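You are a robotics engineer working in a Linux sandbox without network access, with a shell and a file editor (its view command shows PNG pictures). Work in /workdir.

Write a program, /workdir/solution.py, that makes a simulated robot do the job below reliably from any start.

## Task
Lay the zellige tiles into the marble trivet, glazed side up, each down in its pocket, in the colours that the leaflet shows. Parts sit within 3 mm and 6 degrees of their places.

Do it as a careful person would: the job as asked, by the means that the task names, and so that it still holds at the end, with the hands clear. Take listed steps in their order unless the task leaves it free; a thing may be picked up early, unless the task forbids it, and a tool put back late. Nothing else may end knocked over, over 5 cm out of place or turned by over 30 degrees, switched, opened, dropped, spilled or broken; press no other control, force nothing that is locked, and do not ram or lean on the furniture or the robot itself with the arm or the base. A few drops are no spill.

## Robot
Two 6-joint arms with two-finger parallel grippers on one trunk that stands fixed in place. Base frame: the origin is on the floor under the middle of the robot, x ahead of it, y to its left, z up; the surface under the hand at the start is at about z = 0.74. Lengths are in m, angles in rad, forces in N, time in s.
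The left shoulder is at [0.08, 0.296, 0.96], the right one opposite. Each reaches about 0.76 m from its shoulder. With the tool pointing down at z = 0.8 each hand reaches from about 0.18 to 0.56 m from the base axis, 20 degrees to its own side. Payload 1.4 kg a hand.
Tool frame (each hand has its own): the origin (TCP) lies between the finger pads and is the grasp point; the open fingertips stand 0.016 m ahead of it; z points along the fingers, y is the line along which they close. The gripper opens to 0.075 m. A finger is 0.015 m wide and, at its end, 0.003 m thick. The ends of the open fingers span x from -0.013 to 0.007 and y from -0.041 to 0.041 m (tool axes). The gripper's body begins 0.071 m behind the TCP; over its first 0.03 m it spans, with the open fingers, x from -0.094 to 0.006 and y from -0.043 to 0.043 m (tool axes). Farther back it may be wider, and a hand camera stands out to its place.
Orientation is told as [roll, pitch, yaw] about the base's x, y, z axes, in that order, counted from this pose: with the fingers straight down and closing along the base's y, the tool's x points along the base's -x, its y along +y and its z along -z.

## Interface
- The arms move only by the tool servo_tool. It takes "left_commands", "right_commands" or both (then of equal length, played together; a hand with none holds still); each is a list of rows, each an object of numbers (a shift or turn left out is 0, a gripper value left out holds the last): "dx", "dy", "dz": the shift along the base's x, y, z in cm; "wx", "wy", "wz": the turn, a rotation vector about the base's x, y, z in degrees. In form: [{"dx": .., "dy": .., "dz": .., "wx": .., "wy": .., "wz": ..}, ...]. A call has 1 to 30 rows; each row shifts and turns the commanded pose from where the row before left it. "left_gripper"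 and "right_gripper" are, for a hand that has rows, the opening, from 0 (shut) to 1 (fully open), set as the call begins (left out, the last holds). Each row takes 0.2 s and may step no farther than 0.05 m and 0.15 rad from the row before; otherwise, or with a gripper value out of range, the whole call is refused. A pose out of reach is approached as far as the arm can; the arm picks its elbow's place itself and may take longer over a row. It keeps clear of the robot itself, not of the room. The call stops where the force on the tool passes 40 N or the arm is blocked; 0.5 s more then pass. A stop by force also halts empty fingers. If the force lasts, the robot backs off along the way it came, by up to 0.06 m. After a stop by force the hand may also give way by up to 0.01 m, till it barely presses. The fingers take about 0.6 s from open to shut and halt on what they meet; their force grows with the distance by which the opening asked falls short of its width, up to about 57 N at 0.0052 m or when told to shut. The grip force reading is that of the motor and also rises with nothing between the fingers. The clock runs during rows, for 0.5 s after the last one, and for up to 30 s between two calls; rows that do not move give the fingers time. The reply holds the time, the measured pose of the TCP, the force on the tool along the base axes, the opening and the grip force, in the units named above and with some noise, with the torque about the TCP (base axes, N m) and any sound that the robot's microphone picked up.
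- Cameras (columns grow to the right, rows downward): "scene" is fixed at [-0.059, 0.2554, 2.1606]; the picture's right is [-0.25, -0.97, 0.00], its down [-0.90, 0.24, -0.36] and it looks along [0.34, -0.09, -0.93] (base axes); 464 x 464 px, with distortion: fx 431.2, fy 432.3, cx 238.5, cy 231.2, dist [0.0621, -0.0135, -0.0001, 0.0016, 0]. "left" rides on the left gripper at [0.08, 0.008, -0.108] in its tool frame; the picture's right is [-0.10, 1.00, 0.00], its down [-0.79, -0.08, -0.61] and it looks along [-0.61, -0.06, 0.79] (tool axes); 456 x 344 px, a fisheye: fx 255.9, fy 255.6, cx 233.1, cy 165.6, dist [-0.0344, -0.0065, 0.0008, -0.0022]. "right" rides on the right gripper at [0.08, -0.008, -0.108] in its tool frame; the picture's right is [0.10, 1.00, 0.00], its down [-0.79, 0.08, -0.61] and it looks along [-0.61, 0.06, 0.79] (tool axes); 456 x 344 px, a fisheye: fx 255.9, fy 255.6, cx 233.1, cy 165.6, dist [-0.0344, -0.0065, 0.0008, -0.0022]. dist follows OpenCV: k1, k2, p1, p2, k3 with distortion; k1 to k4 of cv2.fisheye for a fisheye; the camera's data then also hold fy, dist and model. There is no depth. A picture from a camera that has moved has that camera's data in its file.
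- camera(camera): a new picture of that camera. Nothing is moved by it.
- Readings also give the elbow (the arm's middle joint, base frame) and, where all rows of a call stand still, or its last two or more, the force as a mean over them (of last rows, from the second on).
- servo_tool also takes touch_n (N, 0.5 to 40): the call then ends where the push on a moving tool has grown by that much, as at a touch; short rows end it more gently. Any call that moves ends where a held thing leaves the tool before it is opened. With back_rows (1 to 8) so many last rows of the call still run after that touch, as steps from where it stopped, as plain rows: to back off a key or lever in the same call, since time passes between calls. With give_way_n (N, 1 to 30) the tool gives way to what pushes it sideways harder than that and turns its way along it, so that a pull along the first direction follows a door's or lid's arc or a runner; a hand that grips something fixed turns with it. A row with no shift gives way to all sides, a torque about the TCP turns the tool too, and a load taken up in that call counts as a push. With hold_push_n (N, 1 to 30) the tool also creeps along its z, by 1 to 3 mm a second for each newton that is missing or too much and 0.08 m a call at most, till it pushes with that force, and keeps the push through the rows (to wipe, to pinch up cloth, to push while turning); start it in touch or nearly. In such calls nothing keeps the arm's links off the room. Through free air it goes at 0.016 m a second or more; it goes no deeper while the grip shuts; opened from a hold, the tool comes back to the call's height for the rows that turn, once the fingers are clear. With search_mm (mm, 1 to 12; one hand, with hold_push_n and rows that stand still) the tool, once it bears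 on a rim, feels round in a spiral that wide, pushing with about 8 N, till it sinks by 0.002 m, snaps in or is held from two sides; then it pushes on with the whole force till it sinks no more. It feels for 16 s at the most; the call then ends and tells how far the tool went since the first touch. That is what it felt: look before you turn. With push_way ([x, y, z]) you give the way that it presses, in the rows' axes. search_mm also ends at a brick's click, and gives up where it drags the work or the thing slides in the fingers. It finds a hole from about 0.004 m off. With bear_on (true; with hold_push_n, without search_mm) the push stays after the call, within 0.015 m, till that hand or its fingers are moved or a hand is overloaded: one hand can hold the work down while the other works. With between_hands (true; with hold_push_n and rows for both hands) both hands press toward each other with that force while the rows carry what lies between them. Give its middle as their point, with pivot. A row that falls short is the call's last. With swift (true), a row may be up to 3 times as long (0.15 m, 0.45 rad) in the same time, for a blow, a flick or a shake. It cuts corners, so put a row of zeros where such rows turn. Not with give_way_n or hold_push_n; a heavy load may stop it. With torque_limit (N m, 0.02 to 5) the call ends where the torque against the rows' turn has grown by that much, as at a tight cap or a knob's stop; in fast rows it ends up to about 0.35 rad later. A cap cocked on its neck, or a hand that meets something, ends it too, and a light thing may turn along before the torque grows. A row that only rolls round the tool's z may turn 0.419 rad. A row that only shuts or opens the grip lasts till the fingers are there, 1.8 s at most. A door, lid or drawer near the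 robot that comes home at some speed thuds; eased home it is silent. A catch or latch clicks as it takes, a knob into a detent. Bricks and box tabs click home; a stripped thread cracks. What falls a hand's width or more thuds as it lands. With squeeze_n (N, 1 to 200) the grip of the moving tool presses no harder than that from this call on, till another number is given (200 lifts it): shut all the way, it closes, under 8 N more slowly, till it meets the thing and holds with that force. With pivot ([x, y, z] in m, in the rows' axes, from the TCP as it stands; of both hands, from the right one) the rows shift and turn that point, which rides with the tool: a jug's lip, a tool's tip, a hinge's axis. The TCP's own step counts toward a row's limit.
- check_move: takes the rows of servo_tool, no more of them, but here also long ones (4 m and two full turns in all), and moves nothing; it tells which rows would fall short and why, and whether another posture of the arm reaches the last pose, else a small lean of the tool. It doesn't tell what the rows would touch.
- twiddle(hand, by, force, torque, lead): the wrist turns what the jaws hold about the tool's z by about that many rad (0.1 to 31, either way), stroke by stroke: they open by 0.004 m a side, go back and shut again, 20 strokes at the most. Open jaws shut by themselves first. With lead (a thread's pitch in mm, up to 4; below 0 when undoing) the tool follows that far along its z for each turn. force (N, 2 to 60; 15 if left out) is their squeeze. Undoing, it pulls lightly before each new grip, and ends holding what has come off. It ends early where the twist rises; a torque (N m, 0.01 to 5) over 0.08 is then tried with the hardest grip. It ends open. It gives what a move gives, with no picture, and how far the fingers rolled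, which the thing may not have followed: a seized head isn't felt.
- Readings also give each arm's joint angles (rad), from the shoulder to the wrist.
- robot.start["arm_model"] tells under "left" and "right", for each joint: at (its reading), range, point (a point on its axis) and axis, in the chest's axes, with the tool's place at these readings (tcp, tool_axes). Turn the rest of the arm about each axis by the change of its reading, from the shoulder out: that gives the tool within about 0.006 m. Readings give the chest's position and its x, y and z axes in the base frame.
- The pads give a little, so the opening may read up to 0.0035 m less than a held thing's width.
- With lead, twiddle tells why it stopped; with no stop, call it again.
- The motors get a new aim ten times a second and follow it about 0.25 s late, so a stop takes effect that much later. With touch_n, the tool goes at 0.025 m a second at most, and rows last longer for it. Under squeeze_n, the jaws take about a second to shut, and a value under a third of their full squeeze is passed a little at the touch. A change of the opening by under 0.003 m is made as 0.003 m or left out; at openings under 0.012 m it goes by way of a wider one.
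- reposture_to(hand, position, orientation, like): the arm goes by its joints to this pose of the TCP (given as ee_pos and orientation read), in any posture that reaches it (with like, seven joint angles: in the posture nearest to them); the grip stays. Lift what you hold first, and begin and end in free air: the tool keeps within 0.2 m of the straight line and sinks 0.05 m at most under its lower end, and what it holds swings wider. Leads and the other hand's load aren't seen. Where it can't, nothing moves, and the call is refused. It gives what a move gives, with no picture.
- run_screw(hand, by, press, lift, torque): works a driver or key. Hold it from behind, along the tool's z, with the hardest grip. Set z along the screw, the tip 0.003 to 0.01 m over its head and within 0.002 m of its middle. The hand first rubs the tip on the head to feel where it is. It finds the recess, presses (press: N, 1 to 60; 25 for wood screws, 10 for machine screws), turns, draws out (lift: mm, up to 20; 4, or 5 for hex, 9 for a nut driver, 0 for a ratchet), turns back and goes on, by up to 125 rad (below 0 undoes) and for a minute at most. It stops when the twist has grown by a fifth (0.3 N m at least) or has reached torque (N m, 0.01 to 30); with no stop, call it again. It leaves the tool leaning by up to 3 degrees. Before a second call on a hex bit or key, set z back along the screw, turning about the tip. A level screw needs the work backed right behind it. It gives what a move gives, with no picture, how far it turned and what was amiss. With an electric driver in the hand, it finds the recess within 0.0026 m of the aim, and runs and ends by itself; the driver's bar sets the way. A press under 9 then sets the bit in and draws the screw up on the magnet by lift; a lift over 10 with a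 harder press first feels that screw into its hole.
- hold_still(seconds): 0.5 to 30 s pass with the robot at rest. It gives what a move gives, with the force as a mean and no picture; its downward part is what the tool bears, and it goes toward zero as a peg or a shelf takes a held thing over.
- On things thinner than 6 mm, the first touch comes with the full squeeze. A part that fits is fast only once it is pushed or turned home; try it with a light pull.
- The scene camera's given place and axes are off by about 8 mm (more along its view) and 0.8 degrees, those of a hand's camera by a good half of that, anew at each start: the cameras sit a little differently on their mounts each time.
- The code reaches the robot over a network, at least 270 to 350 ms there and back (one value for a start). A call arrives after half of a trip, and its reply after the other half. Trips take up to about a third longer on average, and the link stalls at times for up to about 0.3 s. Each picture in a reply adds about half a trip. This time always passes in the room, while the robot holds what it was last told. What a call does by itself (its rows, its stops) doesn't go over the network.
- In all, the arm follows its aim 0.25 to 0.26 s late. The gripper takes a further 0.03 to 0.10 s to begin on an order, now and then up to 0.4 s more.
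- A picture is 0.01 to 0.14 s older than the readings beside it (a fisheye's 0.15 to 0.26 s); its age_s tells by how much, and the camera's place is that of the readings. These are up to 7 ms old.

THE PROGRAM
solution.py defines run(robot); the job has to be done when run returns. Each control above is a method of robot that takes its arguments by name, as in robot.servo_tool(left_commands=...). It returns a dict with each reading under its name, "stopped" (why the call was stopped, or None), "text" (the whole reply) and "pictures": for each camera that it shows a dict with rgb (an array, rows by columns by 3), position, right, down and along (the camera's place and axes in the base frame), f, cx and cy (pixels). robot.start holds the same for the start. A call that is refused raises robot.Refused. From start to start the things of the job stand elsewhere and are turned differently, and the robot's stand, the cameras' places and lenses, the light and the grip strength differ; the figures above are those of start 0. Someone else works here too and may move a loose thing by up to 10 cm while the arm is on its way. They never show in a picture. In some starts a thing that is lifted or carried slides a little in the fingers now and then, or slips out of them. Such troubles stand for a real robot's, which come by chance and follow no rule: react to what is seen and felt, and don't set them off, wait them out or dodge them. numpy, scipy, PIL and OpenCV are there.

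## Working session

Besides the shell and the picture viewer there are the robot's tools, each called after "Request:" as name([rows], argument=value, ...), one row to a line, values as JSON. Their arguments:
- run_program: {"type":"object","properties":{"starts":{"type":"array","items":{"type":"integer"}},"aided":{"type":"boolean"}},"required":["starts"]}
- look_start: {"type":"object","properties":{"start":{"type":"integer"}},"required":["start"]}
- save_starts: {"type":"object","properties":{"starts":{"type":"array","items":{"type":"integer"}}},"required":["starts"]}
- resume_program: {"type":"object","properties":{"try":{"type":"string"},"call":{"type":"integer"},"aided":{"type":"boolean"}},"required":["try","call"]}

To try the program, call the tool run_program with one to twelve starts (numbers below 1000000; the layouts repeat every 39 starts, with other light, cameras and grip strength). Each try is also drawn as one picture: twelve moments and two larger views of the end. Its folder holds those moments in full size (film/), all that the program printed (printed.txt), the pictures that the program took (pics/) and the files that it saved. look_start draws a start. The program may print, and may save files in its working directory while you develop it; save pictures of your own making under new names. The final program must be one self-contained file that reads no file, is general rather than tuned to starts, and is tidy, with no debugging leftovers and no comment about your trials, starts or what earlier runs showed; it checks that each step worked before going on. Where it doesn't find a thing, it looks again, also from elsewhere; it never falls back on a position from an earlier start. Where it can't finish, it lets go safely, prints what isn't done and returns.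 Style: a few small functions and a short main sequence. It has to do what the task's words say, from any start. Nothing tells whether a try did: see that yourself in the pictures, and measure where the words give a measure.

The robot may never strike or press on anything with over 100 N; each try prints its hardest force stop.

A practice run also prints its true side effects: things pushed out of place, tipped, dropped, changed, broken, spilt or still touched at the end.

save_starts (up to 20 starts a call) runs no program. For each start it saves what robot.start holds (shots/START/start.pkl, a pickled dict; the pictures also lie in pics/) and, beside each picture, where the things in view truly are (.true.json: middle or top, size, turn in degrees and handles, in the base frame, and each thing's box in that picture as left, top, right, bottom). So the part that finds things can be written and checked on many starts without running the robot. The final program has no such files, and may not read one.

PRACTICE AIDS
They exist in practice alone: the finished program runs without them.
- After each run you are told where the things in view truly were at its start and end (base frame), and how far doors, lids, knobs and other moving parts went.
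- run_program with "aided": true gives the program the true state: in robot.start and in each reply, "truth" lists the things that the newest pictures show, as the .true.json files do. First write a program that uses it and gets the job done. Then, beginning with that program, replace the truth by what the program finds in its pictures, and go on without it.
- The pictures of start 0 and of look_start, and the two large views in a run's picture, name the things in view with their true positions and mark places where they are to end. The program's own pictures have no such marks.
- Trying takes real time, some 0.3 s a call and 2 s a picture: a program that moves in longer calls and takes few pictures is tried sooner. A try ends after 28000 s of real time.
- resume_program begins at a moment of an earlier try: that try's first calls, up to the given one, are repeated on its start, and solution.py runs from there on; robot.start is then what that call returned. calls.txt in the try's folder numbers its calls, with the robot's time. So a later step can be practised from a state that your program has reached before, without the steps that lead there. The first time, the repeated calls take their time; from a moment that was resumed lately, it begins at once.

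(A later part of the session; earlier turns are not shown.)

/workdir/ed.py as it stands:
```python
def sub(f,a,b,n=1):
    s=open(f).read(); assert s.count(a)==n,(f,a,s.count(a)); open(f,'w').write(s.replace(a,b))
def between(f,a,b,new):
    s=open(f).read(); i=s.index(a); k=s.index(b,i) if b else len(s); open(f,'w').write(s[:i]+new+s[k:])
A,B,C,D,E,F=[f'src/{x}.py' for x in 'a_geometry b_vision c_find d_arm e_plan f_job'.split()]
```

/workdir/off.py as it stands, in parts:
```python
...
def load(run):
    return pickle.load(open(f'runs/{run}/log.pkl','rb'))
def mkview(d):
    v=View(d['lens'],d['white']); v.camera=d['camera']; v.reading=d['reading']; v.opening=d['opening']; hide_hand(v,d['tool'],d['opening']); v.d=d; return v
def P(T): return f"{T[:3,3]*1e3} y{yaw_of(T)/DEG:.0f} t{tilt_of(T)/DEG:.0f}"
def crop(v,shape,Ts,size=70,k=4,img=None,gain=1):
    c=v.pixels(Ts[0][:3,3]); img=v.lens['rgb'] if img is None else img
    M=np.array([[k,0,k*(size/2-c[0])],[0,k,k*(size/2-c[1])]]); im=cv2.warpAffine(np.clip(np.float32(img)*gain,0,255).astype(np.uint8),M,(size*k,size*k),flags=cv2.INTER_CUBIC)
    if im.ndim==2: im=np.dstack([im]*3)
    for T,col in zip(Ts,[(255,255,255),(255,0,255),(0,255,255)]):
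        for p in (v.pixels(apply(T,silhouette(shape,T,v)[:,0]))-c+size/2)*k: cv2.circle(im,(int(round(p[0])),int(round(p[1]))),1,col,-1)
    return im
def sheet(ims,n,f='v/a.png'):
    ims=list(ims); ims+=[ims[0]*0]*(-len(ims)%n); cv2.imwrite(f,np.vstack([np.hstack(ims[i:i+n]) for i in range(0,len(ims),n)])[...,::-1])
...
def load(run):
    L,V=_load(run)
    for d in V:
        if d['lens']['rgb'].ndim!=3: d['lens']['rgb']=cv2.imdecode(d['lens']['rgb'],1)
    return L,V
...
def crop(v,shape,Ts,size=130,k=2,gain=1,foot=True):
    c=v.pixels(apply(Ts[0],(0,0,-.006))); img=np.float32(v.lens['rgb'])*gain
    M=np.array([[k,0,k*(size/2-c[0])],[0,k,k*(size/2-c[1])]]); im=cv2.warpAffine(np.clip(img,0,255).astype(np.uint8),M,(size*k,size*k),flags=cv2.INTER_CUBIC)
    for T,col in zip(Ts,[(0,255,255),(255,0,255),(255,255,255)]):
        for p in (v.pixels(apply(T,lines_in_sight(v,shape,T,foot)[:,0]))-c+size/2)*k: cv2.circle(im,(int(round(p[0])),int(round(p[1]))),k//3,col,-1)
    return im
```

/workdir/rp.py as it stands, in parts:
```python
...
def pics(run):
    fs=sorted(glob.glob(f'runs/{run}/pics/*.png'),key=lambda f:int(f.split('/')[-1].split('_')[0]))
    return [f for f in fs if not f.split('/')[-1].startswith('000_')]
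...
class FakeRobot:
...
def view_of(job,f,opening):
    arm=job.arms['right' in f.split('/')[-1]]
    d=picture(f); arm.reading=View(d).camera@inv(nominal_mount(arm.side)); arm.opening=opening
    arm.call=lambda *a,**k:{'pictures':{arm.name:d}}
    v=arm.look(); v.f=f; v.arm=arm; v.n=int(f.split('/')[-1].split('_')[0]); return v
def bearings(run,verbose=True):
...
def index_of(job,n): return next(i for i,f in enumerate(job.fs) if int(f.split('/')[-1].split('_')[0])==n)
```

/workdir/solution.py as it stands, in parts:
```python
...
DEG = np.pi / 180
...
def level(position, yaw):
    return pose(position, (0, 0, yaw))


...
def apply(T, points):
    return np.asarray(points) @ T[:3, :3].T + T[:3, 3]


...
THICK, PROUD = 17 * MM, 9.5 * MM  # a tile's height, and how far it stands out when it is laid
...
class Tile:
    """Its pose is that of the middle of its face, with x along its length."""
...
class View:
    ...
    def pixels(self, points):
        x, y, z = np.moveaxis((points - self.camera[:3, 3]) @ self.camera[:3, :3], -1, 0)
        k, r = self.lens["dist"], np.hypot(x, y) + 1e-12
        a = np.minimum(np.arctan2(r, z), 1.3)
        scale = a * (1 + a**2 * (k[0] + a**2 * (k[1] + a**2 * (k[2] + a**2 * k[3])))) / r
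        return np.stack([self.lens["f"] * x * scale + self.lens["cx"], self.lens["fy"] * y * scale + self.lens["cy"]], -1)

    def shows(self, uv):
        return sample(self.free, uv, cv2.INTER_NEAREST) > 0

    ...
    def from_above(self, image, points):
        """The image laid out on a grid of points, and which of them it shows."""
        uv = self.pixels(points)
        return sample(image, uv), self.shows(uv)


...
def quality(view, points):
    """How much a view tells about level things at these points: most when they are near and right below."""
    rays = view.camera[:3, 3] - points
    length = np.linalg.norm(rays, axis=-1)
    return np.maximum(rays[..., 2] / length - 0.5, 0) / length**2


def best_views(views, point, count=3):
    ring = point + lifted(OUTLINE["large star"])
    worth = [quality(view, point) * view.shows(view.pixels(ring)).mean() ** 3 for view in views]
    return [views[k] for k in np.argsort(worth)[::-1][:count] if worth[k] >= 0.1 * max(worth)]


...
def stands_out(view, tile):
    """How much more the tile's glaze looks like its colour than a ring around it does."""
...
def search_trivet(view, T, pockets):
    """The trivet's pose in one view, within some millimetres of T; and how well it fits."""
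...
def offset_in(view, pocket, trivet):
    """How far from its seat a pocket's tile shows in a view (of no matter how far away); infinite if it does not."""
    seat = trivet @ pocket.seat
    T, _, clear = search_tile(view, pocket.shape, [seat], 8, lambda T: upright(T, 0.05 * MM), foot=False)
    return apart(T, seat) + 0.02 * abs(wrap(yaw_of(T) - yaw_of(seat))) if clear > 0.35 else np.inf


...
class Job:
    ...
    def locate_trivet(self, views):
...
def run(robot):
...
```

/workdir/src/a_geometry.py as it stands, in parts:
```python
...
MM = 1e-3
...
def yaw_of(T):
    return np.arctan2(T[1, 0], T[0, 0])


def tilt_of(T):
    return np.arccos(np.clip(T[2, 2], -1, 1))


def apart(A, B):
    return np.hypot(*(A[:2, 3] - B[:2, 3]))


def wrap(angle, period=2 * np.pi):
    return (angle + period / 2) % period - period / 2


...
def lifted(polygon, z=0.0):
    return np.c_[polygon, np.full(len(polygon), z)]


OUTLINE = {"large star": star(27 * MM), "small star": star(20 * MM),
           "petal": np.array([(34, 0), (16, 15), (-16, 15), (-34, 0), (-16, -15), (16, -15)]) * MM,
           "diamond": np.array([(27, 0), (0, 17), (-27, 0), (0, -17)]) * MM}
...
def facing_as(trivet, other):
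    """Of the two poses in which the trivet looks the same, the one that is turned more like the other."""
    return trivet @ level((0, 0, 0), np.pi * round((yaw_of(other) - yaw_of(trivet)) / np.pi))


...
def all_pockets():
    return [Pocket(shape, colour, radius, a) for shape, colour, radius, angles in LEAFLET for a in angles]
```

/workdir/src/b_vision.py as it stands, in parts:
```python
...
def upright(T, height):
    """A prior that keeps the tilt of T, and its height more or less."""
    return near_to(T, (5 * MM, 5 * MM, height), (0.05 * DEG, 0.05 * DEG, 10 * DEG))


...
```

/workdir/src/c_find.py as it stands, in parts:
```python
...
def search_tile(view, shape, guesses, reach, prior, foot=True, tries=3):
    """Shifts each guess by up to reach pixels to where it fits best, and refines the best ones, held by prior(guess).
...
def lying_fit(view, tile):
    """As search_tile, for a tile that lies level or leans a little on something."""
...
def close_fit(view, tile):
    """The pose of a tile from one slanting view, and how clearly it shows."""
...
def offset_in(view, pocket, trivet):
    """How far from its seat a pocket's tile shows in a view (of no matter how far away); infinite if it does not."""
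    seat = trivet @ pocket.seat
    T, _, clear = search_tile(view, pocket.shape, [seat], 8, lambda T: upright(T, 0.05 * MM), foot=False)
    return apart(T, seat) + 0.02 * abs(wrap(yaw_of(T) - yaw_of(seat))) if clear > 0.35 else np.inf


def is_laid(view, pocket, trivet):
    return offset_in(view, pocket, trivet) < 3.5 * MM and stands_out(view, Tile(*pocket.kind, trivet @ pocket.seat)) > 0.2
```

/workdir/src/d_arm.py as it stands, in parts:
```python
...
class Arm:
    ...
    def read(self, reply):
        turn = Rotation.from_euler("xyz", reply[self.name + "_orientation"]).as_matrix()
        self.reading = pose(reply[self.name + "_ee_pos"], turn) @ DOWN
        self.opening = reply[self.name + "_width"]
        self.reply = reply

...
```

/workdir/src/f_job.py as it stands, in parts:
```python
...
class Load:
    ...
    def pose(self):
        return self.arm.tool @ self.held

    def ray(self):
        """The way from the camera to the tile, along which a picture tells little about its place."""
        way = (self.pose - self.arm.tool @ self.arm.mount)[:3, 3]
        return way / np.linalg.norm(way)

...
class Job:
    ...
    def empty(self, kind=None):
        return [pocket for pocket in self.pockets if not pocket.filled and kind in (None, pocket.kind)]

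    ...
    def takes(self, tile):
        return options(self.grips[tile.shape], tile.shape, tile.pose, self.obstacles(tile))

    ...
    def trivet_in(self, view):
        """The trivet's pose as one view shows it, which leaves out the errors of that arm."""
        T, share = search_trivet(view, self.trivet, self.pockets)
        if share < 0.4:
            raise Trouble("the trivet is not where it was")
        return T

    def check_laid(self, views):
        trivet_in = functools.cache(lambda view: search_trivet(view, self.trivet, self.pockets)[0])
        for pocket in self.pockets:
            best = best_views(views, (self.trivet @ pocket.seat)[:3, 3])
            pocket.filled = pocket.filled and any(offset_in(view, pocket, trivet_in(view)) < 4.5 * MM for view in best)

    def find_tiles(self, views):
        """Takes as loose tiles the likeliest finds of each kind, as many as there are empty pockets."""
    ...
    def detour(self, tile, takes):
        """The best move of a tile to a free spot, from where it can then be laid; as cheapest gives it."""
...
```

```bash
cd /workdir && cmp solution.py old/final_v12.py && cat > z15.py <<'E'
from rp import *
from multiprocessing import Pool
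END={'040_start156':(.51,.13,-78),'040_start158':(.51,.03,-78),'040_start159':(.51,.03,-78),'040_start161':(.51,.03,-78),'040_start167':(.51,.03,-78),
     '041_start168':(.56,.13,-78),'041_start174':(.53,-.021,-79),'041_start176':(.51,.03,-78),'041_start186':(.49,-.098,-9),'041_start189':(.43,.016,3)}
def f(run):
    job=bearings(run,False); x,y,a=END[run]; job.trivet=level((x,y,.76),a*DEG)
    views=[view_of(job,p,.014) for p in job.fs[-12:]]
    for p in job.pockets: p.filled=True
    job.locate_trivet(best_views(views,job.trivet[:3,3]))
    TV={v:search_trivet(v,job.trivet,job.pockets) for v in views if v.shows(v.pixels(job.trivet[None,:3,3]+0))[0] or quality(v,job.trivet[:3,3])>3}
    good=[v for v in TV if TV[v][1]>.45]
    offs=[];cols=[]
    for p in job.pockets:
        b=best_views(good,(job.trivet@p.seat)[:3,3],3)
        offs.append(np.median([offset_in(v,p,TV[v][0]) for v in b])*1e3); cols.append(max(stands_out(v,Tile(*p.kind,TV[v][0]@p.seat)) for v in b))
    gx,gy=np.meshgrid(np.arange(-.2,.2,.0009),np.arange(.15,-.15,-.0009)); G=np.stack([gx,gy,0*gx+PROUD],-1)
    tot=1e-6; acc=0
    for v in good:
        W=apply(TV[v][0],G); im,sh=v.from_above(v.rgb,W); w=(sh*quality(v,W))**4; tot=tot+w; acc=acc+im*w[...,None]
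    im=np.clip(acc/tot[...,None]*200,0,255).astype(np.uint8).copy(); cv2.putText(im,run[-3:],(4,20),0,.7,(255,255,0),2)
    return f"{run} worst offset {max(offs):.1f} mm; small stars {offs[-2]:.1f} {offs[-1]:.1f}; least colour contrast {min(cols):.2f}",im
with Pool(2) as p: R=p.map(f,list(END))
for t,_ in R: print(t)
sheet([im for _,im in R],3)
E
timeout 550 python3 z15.py
```

```text
040_start156 worst offset 2.0 mm; small stars 0.4 0.4; least colour contrast 0.54
040_start158 worst offset 3.8 mm; small stars 2.4 1.3; least colour contrast 0.63
040_start159 worst offset 2.4 mm; small stars 1.8 0.7; least colour contrast 0.63
040_start161 worst offset 2.9 mm; small stars 1.8 0.9; least colour contrast 0.65
040_start167 worst offset 6.5 mm; small stars 0.9 1.1; least colour contrast 0.66
041_start168 worst offset 7.3 mm; small stars 3.5 4.0; least colour contrast -0.48
041_start174 worst offset 4.6 mm; small stars 1.6 0.6; least colour contrast 0.47
041_start176 worst offset 2.7 mm; small stars 2.2 0.6; least colour contrast 0.59
041_start186 worst offset 3.9 mm; small stars 1.3 1.9; least colour contrast 0.65
041_start189 worst offset 2.7 mm; small stars 0.5 0.6; least colour contrast 0.70
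```

View /workdir/v/a.png

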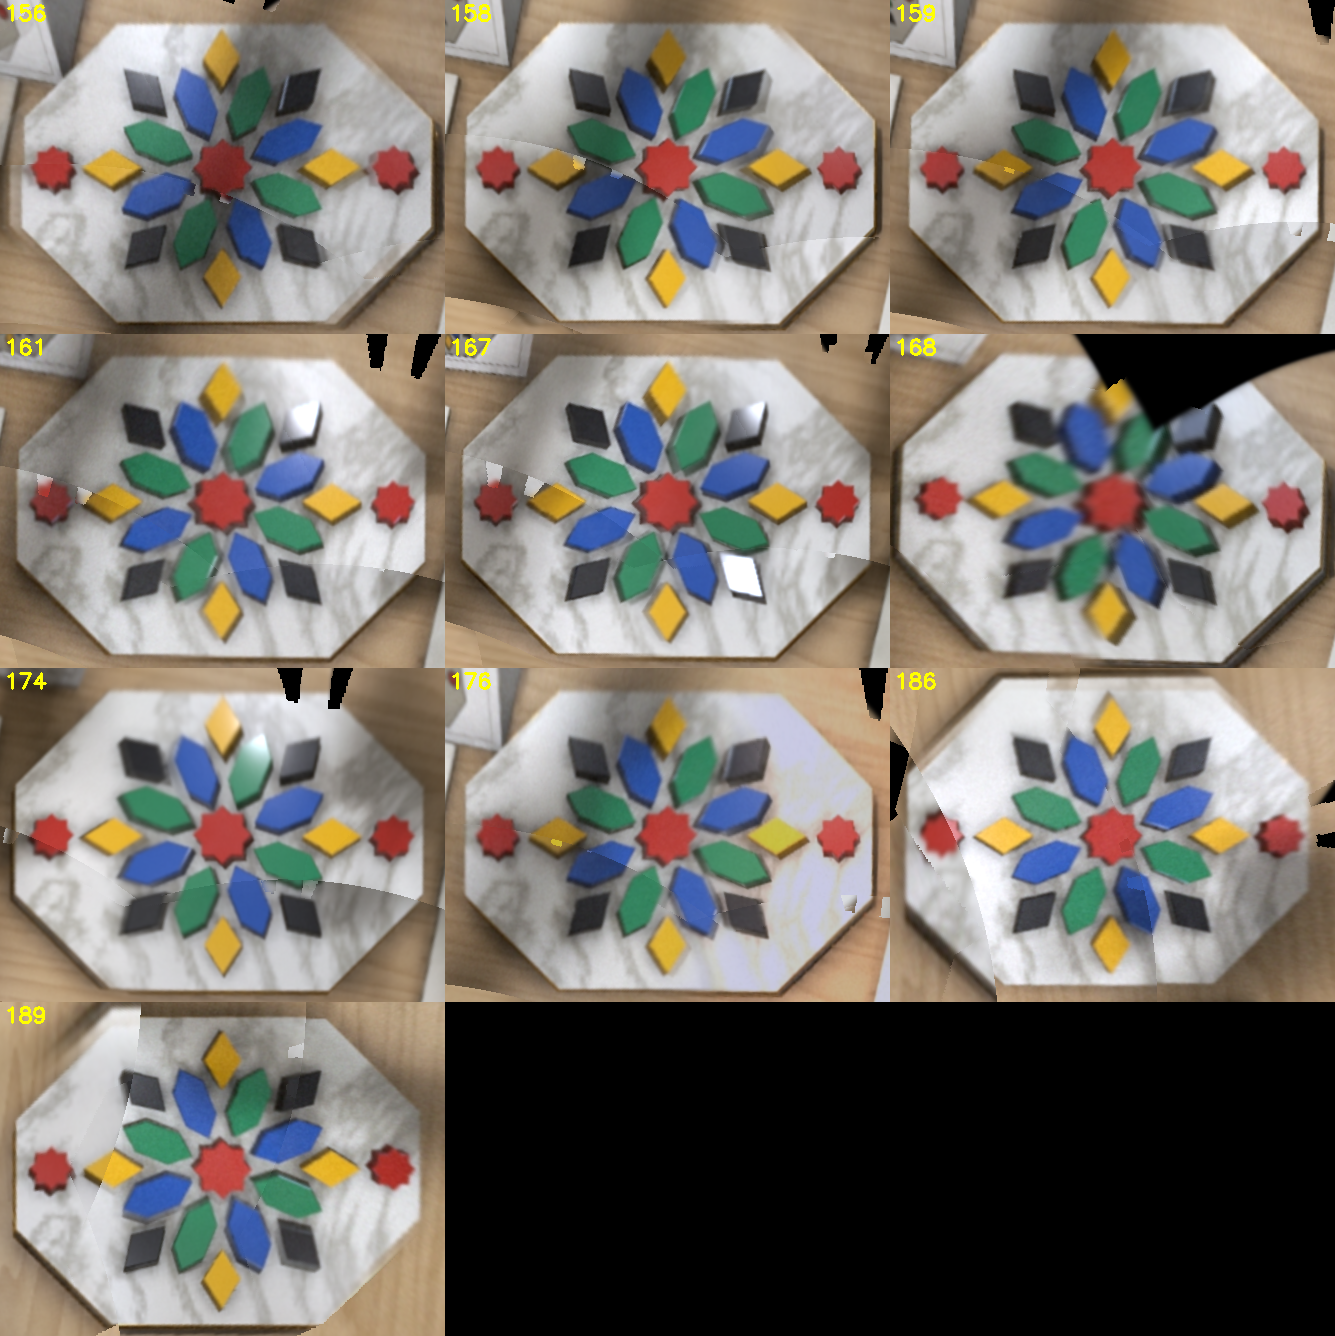

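```bash
cd /workdir && cat > z16.py <<'E'
from rp import *
from multiprocessing import Pool
END={'040_start167':(.51,.03,-78),'041_start168':(.56,.13,-78),'041_start174':(.53,-.021,-79)}
def f(run):
    job=bearings(run,False); x,y,a=END[run]; job.trivet=level((x,y,.76),a*DEG)
    views=[view_of(job,p,.014) for p in job.fs[-12:]]
    for p in job.pockets: p.filled=True
    job.locate_trivet(best_views(views,job.trivet[:3,3]))
    TV={v:search_trivet(v,job.trivet,job.pockets) for v in views if quality(v,job.trivet[:3,3])>1}
    out=[run+' '+P(job.trivet)+' shares '+str([round(s,2) for _,s in TV.values()])]
    for p in job.pockets:
        b=best_views(list(TV),(job.trivet@p.seat)[:3,3],3); o=[offset_in(v,p,TV[v][0])*1e3 for v in b]
        if np.median(o)>3 or p.shape=='small star': out.append(f'   {p.name} {np.round(o,1)}')
    return out
with Pool(2) as p:
    for o in p.map(f,list(END)): print('\n'.join(o))
ims=[]
for run in END:
    fs=pics(run)[-12:]
    for k in (3,5,11):
        im=cv2.imread(fs[k])[:300,:,::-1]; im=np.clip(im*(215/np.percentile(im,97)),0,255).astype(np.uint8).copy(); cv2.putText(im,run[-3:]+' '+fs[k].split('/')[-1],(2,14),0,.5,(255,255,0),2); ims.append(im)
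sheet(ims,3)
E
timeout 550 python3 z16.py
```

```text
040_start167 [505.6  37.  760. ] y-77 t0 shares [np.float64(0.88), np.float64(0.84), np.float64(0.83), np.float64(0.77)]
   black diamond at 315 degrees [8.7 4.3]
   red small star at 0 degrees [0.9]
   red small star at 180 degrees [0.9 1.2]
041_start168 [550.2 132.7 760. ] y-75 t0 shares [np.float64(0.45), np.float64(0.48)]
   blue petal at 202.5 degrees [3.4 3.7]
   green petal at 157.5 degrees [3.  3.2]
   green petal at 247.5 degrees [2.2 3.8]
   green petal at 337.5 degrees [3.9]
   yellow diamond at 0 degrees [4.3]
   yellow diamond at 180 degrees [4.1 4.2]
   black diamond at 135 degrees [3.1 3.8]
   black diamond at 225 degrees [4.1]
   black diamond at 315 degrees [6. 4.]
   red small star at 0 degrees [5.6 4.7]
   red small star at 180 degrees [4.9 4.3]
041_start174 [532.4 -26.4 760. ] y-80 t0 shares [np.float64(0.67), np.float64(0.59), np.float64(0.78), np.float64(0.74)]
   blue petal at 112.5 degrees [1.2 3.9 5.5]
   green petal at 67.5 degrees [0.6 3.3 3. ]
   green petal at 337.5 degrees [1.7 5.4]
   yellow diamond at 270 degrees [1.  5.5]
   black diamond at 135 degrees [4.6 2.6 7.1]
   red small star at 0 degrees [1.6 1.6]
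   red small star at 180 degrees [0.2 0.6 0.8]
```

View /workdir/v/a.png

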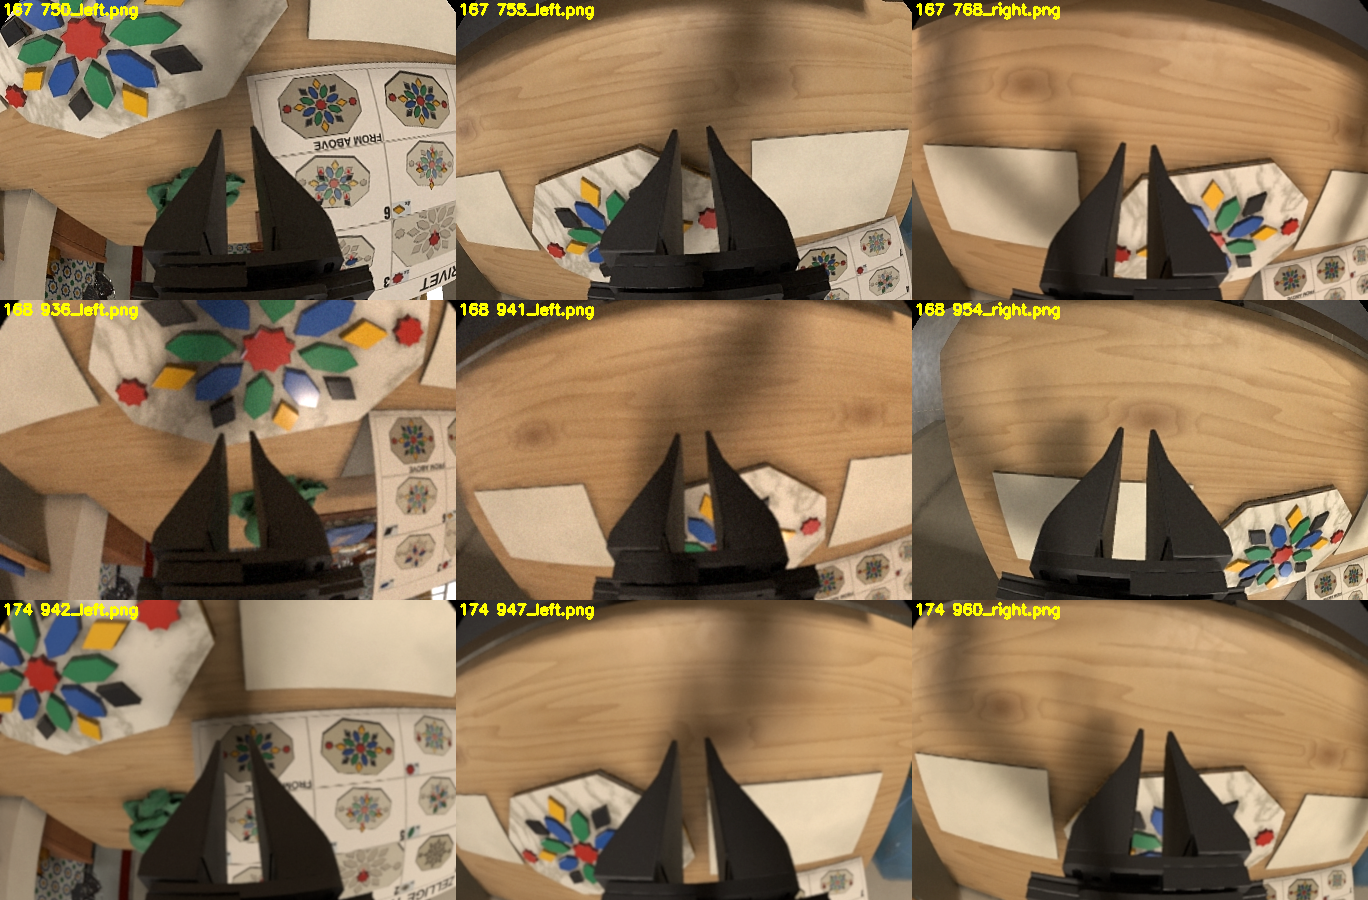

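```bash
cd /workdir && cat > z17.py <<'E'
from rp import *
ims=[]
def tile_crop(v,T,shape,label):
    im=crop(v,shape,[T],size=90,k=3,gain=215/np.percentile(v.lens['rgb'][:290],97),foot=False); cv2.putText(im,label,(2,14),0,.5,(255,255,0),2); return im
job=bearings('041_start168',False); views=[view_of(job,p,.014) for p in job.fs[-12:]]
for p in job.pockets: p.filled=True
job.locate_trivet(best_views(views,job.trivet[:3,3])); print('168',P(job.trivet))
TV={v:search_trivet(v,job.trivet,job.pockets) for v in views if quality(v,job.trivet[:3,3])>1}; print([round(float(s),2) for _,s in TV.values()])
worst=[]
for p in job.pockets:
    b=best_views(list(TV),(job.trivet@p.seat)[:3,3],3); o=[offset_in(v,p,TV[v][0])*1e3 for v in b]; worst.append(np.median(o))
    if p.shape=='small star': print(p.name,np.round(o,1)); ims+=[tile_crop(v,TV[v][0]@p.seat,p.shape,f'168 {v.n}') for v in b[:2]]
print(np.round(worst,1))
job=bearings('040_start167',False)
for p in job.pockets: p.filled=True
p=min(job.pockets,key=lambda p:apart(job.trivet@p.seat,pose((.456,-.053,0)))); print(p.name)
n=0
for f in job.fs[-52:]:
    v=view_of(job,f,.03); T=job.trivet@p.seat
    if v.shows(v.pixels(apply(T,lifted(OUTLINE['diamond'])))).all() and np.linalg.norm(v.camera[:3,3]-T[:3,3])<.27:
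        tv,s=search_trivet(v,job.trivet,job.pockets); o=offset_in(v,p,tv)*1e3; ray=(v.camera-T)[:3,3]
        print(v.n,f'{s:.2f} off {o:.1f} slant {np.degrees(np.arccos(ray[2]/np.linalg.norm(ray))):.0f}'); ims.append(tile_crop(v,tv@p.seat,p.shape,f'167 {v.n}'))
sheet(ims[:4]+ims[4:][-16:],5)
E
timeout 550 python3 z17.py
```

```text
168 [547.4 135.7 760. ] y103 t0
[0.77, 0.71]
red small star at 0 degrees [1.2 1.4]
red small star at 180 degrees [1.7 1.5]
[0.6 1.  0.9 1.2 0.6 1.5 1.  1.  0.9 1.1 2.3 1.9 0.5 2.3 3.1 1.3 1.  1.3 1.6]
black diamond at 135 degrees
608 0.72 off 8.6 slant 29
615 0.68 off 0.6 slant 55
693 0.56 off 3.0 slant 57
695 0.55 off 3.6 slant 60
698 0.61 off 5.0 slant 50
766 0.75 off 8.8 slant 29
```

View /workdir/v/a.png

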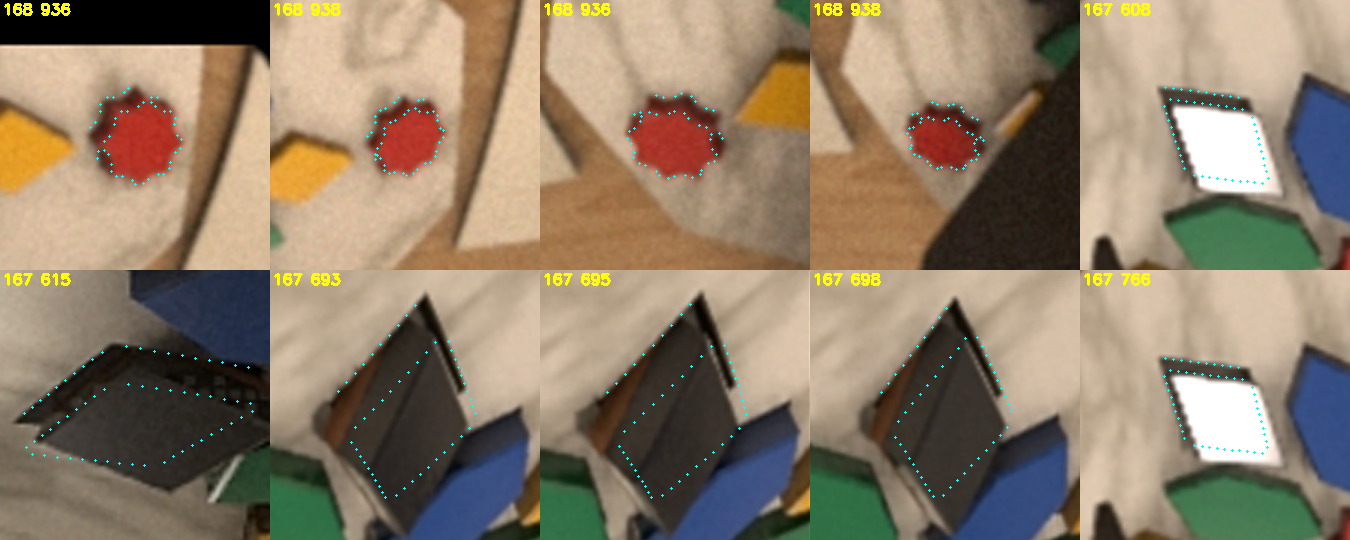

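```bash
cd /workdir && cat > z18.py <<'E'
from rp import *
from multiprocessing import Pool
def metrics(v,shape,colour,seat):
    T,sup,clear=search_tile(v,shape,[seat],8,lambda T:upright(T,.05*MM),foot=False)
    L=lying_fit(v,Tile(shape,colour,seat))
    return apart(T,seat)*1e3,clear,sup,L[1],L[2],tilt_of(L[0])/DEG,apart(L[0],seat)*1e3
def neg(_):
    job=bearings('040_start167',False)
    for p in job.pockets: p.filled=True
    p=[p for p in job.pockets if p.name=='black diamond at 135 degrees'][0]; out=[]
    for n in (615,693,695,698):
        v=view_of(job,job.fs[index_of(job,n)],.075 if n==615 else .03); tv,_=search_trivet(v,job.trivet,job.pockets)
        out.append(('NEG',n,*metrics(v,p.shape,p.colour,tv@p.seat)))
    return out
def pos(run):
    if run=='neg': return neg(0)
    L,V=load(run); out=[]; last=None; pockets=all_pockets()
    for s in L:
        if s['kind']=='trivet' and len(s['views'])==1: last=s
        if s['kind']=='offset_in' and last and last['views']==[s['view']]:
            v=mkview(V[s['view']])
            near=[p for p,f in zip(pockets,last['filled']) if (f or apart(last['T']@p.seat,s['guess'])<.002) and v.shows(v.pixels(apply(last['T']@p.seat,lifted(OUTLINE[p.shape])))).all() and np.linalg.norm((v.camera-last['T']@p.seat)[:3,3])<.2]
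            for p in sorted(near,key=lambda p:apart(last['T']@p.seat,s['guess']))[:2]: out.append((p.colour,s['view'],*metrics(v,p.shape,p.colour,last['T']@p.seat)))
    return out
with Pool(2) as p: R=p.map(pos,['neg']+[f'036_start{s}' for s in (60,61,62,63,64,65,66,68)],1)
fmt=lambda r:'%s %d off %.1f clear %.2f sup %.0f | free sup %.0f clear %.2f tilt %.0f apart %.1f'%r
for r in R[0]: print(fmt(r))
A=sum(R[1:],[]); print(len(A),'clear pct',np.percentile([r[3] for r in A],[0,1,5,25,50]).round(2).tolist(), 'ratio',np.percentile([r[5]/max(r[4],1) for r in A],[50,75,95,99,100]).round(2).tolist())
for r in sorted(A,key=lambda r:-r[5]/max(r[4],1))[:8]: print(fmt(r))
pickle.dump(R,open('cocked.pkl','wb'))
E
time timeout 400 python3 z18.py
```

```text
NEG 615 off 0.6 clear 0.45 sup 38 | free sup 124 clear 0.70 tilt 23 apart 3.6
NEG 693 off 2.6 clear 0.52 sup 41 | free sup 103 clear 0.70 tilt 22 apart 7.1
NEG 695 off 3.1 clear 0.48 sup 33 | free sup 86 clear 0.63 tilt 21 apart 7.3
NEG 698 off 4.5 clear 0.47 sup 30 | free sup 118 clear 0.78 tilt 24 apart 5.9
247 clear pct [0.64, 0.69, 0.77, 0.84, 0.89] ratio [1.03, 1.1, 1.22, 1.34, 1.5]
black 200 off 0.5 clear 0.70 sup 74 | free sup 112 clear 0.70 tilt 19 apart 2.4
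yellow 171 off 0.7 clear 0.91 sup 118 | free sup 159 clear 0.90 tilt 7 apart 2.3
blue 88 off 3.3 clear 0.68 sup 99 | free sup 133 clear 0.78 tilt 0 apart 3.9
yellow 148 off 0.4 clear 0.92 sup 125 | free sup 165 clear 0.88 tilt 7 apart 1.1
black 191 off 0.8 clear 0.74 sup 90 | free sup 117 clear 0.77 tilt 0 apart 0.5
black 184 off 0.4 clear 0.78 sup 93 | free sup 120 clear 0.81 tilt 9 apart 0.7
black 165 off 0.5 clear 0.72 sup 83 | free sup 105 clear 0.74 tilt 0 apart 0.3
yellow 174 off 1.3 clear 0.69 sup 76 | free sup 96 clear 0.72 tilt 0 apart 5.8
real	0m31.130s
user	0m46.941s
sys	0m1.177s
```

```bash
cd /workdir && cat > z19.py <<'E'
# close-ups of the tiles that the truth list omits
from rp import *
from multiprocessing import Pool
import sys
TRUTH=eval(open(sys.argv[1]).read())
def f(run):
    (x,y,a),listed=TRUTH[run]; true=level((x,y,.76),a*DEG); job=bearings(run,False)
    for p in job.pockets: p.filled=True
    job.locate_trivet(best_views([view_of(job,p,.014) for p in job.fs[-12:]],job.trivet[:3,3])); true=facing_as(true,job.trivet)
    omitted=[p for p in job.pockets[1:] if min(np.hypot(*((true@p.seat)[:2,3]-q)) for q in listed)>.01]
    views=[view_of(job,g,.014 if k>=28 else .04) for k,g in enumerate(job.fs[-40:])]; ims=[]; txt=run
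    for p in omitted:
        T=job.trivet@p.seat; c=[]
        for v in views[-12:] if p.shape=='small star' else views:
            ray=(v.camera-T)[:3,3]; d=np.linalg.norm(ray)
            if v.shows(v.pixels(apply(T,lifted(OUTLINE[p.shape])))).all() and d<.42: c.append((np.hypot(*ray[:2])/d/d,ray[:2]/np.hypot(*ray[:2]),v))
        c.sort(key=lambda r:-r[0]); two=[c[0],max(c,key=lambda r:r[0]*(1.1-r[1]@c[0][1]))]
        for _,_,v in two:
            tv,_=search_trivet(v,job.trivet,job.pockets); d=np.linalg.norm((v.camera-T)[:3,3]); size=int(np.clip(22/d,60,160)); 
            im=crop(v,p.shape,[tv@p.seat],size=size,k=2,gain=215/np.percentile(v.lens['rgb'][:290],97),foot=False); im=cv2.resize(im,(170,170),interpolation=cv2.INTER_CUBIC)
            cv2.putText(im,f'{run[-3:]} {v.n}',(2,14),0,.45,(255,255,0),2); ims.append(im); txt+=f' {offset_in(v,p,tv)*1e3:.1f}'
    return txt,(ims+[ims[0]*0]*8)[:8]
with Pool(2) as p: R=p.map(f,list(TRUTH),1)
for t,_ in R: print(t)
sheet(sum((i for _,i in R),[]),8,'v/b.png')
E
cat > t40.txt <<'E'
{'040_start156':((.51,.13,-78),[(.474,.183),(.489,.228),(.574,.118),(.457,.047),(.546,.076),(.531,.033),(.521,.192),(.564,.213),(.457,.094),(.413,.11),(.498,.066),(.427,.183),(.563,.166),(.607,.151)]),
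'040_start158':((.51,.03,-78),[(.473,.083),(.489,.128),(.573,.018),(.593,-.023),(.547,-.024),(.531,-.067),(.521,.093),(.565,.113),(.457,-.007),(.412,.009),(.499,-.033),(.426,.084),(.563,.066),(.608,.05)]),
'040_start159':((.51,.03,-78),[(.474,.082),(.489,.126),(.573,.018),(.592,-.023),(.563,.067),(.413,.01),(.522,.093),(.564,.113),(.547,-.024),(.531,-.066),(.499,-.033),(.427,.084),(.458,-.006),(.606,.05)]),
'040_start161':((.51,.03,-78),[(.474,.082),(.608,.05),(.573,.018),(.593,-.023),(.547,-.024),(.531,-.067),(.522,.093),(.564,.113),(.564,.066),(.414,.01),(.448,.041),(.426,.084),(.458,-.007),(.489,.126)]),
'041_start168':((.56,.13,-78),[(.613,.166),(.54,.227),(.571,.193),(.506,.047),(.523,.182),(.581,.033),(.497,.141),(.614,.213),(.508,.094),(.463,.11),(.549,.067),(.476,.184),(.596,.076),(.657,.15)]),
'041_start174':((.53,-.021,-79),[(.566,-.075),(.511,.076),(.468,-.009),(.612,-.076),(.495,.032),(.548,-.118),(.517,-.084),(.586,.061),(.584,.014),(.628,-.002),(.594,-.034),(.448,.035),(.477,-.056),(.433,-.04)]),
'041_start176':((.51,.03,-78),[(.474,.083),(.49,.127),(.573,.018),(.594,-.024),(.546,-.024),(.531,-.066),(.522,.093),(.565,.113),(.564,.067),(.414,.009),(.499,-.033),(.427,.084),(.458,-.006),(.607,.05)]),
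'041_start186':((.49,-.098,-9),[(.475,-.037),(.505,-.002),(.435,-.066),(.549,-.178),(.427,-.113),(.474,-.196),(.544,-.131),(.431,-.018),(.505,-.16),(.586,-.113),(.456,-.153),(.57,-.04),(.553,-.083),(.393,-.084)]),
'041_start189':((.43,.016,3),[(.487,.044),(.424,.114),(.49,-.006),(.503,-.05),(.401,.074),(.435,-.082),(.37,.037),(.496,.091),(.457,-.041),(.331,.011),(.451,.077),(.355,.083),(.372,-.011),(.527,.022)])}
E
time timeout 400 python3 z19.py t40.txt
```

```text
040_start156 0.8 0.8 1.5 2.0 0.4 0.9 2.9 0.4
040_start158 1.3 8.4 1.0 2.4 0.4 1.3 2.3 0.6
040_start159 0.7 31.9 1.1 2.5 0.8 0.5 1.8 0.7
040_start161 0.6 3.5 1.3 2.7 1.1 1.1 1.9 1.9
041_start168 1.1 2.7 2.4 1.4 1.2 0.8 0.4 1.7
041_start174 0.7 2.0 0.6 1.9 0.4 0.7 1.3 2.2
041_start176 1.6 1.8 0.8 3.3 0.6 1.0 2.0 0.2
041_start186 8.3 1.0 2.9 2.4 0.9 0.7 1.3 3.6
041_start189 0.5 0.5 0.3 1.0 0.8 0.4 0.7 1.1
real	0m50.959s
user	1m21.773s
sys	0m2.528s
```

View /workdir/v/b.png

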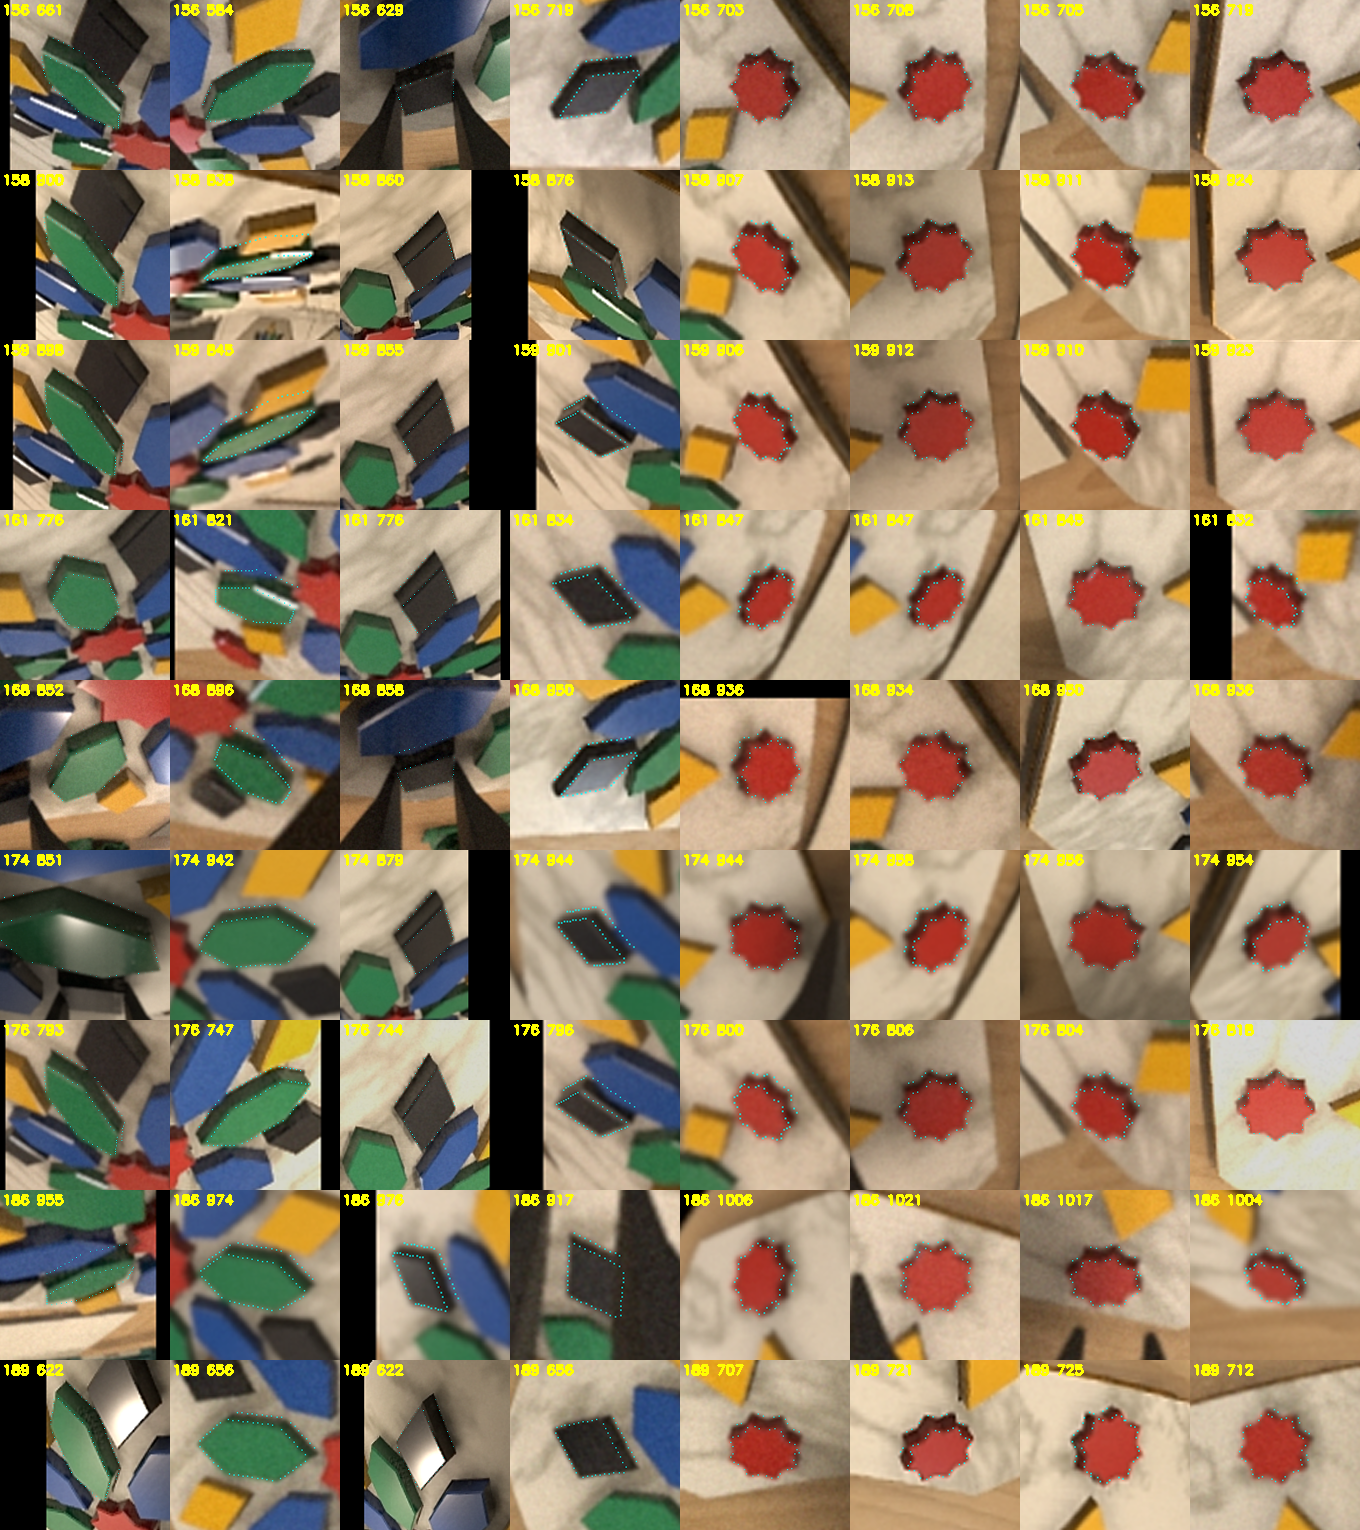

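```bash
cd /workdir && python3 - <<'E'
from ed import *
sub(C,'''    """How far from its seat a pocket's tile shows in a view (of no matter how far away); infinite if it does not."""
    seat = trivet @ pocket.seat
    T, _, clear = search_tile(view, pocket.shape, [seat], 8, lambda T: upright(T, 0.05 * MM), foot=False)
    return apart(T, seat) + 0.02 * abs(wrap(yaw_of(T) - yaw_of(seat))) if clear > 0.35 else np.inf
''','''    """How far from its seat a pocket's tile shows in a view; infinite if it does not show, or sits askew."""
    seat = trivet @ pocket.seat
    T, support, clear = search_tile(view, pocket.shape, [seat], 8, lambda T: upright(T, 0.05 * MM), foot=False)
    if clear < 0.35 or clear < 0.62 and lying_fit(view, Tile(*pocket.kind, seat))[1] > 1.8 * support:
        return np.inf
    return apart(T, seat) + 0.02 * abs(wrap(yaw_of(T) - yaw_of(seat)))
''')
E
cat > z20.py <<'E'
from rp import *
from multiprocessing import Pool
def f(run):
    if run.startswith('03'):
        L,V=load(run); out=[]
        for s in [l for l in L if l['kind']=='survey' and any(l['filled'])]:
            job=Job(FakeRobot()); job.trivet=s['trivet']
            for p,k in zip(job.pockets,s['filled']): p.filled=k
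            job.check_laid([mkview(V[i]) for i in s['views']]); out.append([p.name for p,k in zip(job.pockets,s['filled']) if k and not p.filled])
        return run,out
    job=bearings(run,False); views=[view_of(job,p,.014) for p in job.fs[-12:]]
    for p in job.pockets: p.filled=True
    job.locate_trivet(best_views(views,job.trivet[:3,3])); job.check_laid(views); out=[p.name for p in job.empty()]
    if '167' in run:
        job.find_tiles(views); out.append([(t.name,P(t.pose)) for t in job.tiles])
        p=[p for p in job.pockets if p.name=='black diamond at 135 degrees'][0]; v=view_of(job,job.fs[index_of(job,615)],.075)
        out.append(is_laid(v,p,job.trivet_in(v))); t=job.tiles[0] if job.tiles else Tile(*p.kind,job.trivet@p.seat); p.filled=False
        t.pose,c=close_fit(v,t); job.tiles=[t]; m=job.detour(t,job.takes(t)); out+=[P(t.pose),round(c,2),m[1] and (m[1].arm.name,round(m[1].lean/DEG))]
    return run,out
with Pool(2) as p:
    for r in p.map(f,[d[5:] for d in sorted(glob.glob('runs/04[01]_*')+glob.glob('runs/03[56]_*'),reverse=True)],1): print(*r)
E
time timeout 300 python3 z20.py
```

```text
041_start189 []
041_start186 []
041_start176 []
041_start174 []
041_start168 []
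040_start167 [[], False, '[452.3 -46.7 770.2] y-123 t21', np.float64(0.67), ('right', 10)]
040_start161 []
040_start159 []
040_start158 []
040_start156 []
036_start68 [[]]
036_start66 [[], []]
036_start65 [[]]
036_start64 [[], [], []]
036_start63 [[], []]
036_start62 [[], []]
036_start61 [[]]
036_start60 [[], []]
035_start91 [[]]
035_start86 [[]]
035_start82 [[], []]
035_start58 [[], [], [], [], []]
035_start56 [[], []]
035_start55 [[], [], []]
035_start53 [[], [], []]
035_start45 [[]]
real	1m14.747s
user	2m7.433s
sys	0m6.098s
```

```bash
cd /workdir && cat src/*.py > solution.py && cp solution.py old/final_v13.py && python3 -c "exec(compile(open('solution.py').read(),'s','exec'),{})" && diff old/final_v12.py solution.py | grep -c '^[<>]'
```

```text
8
```

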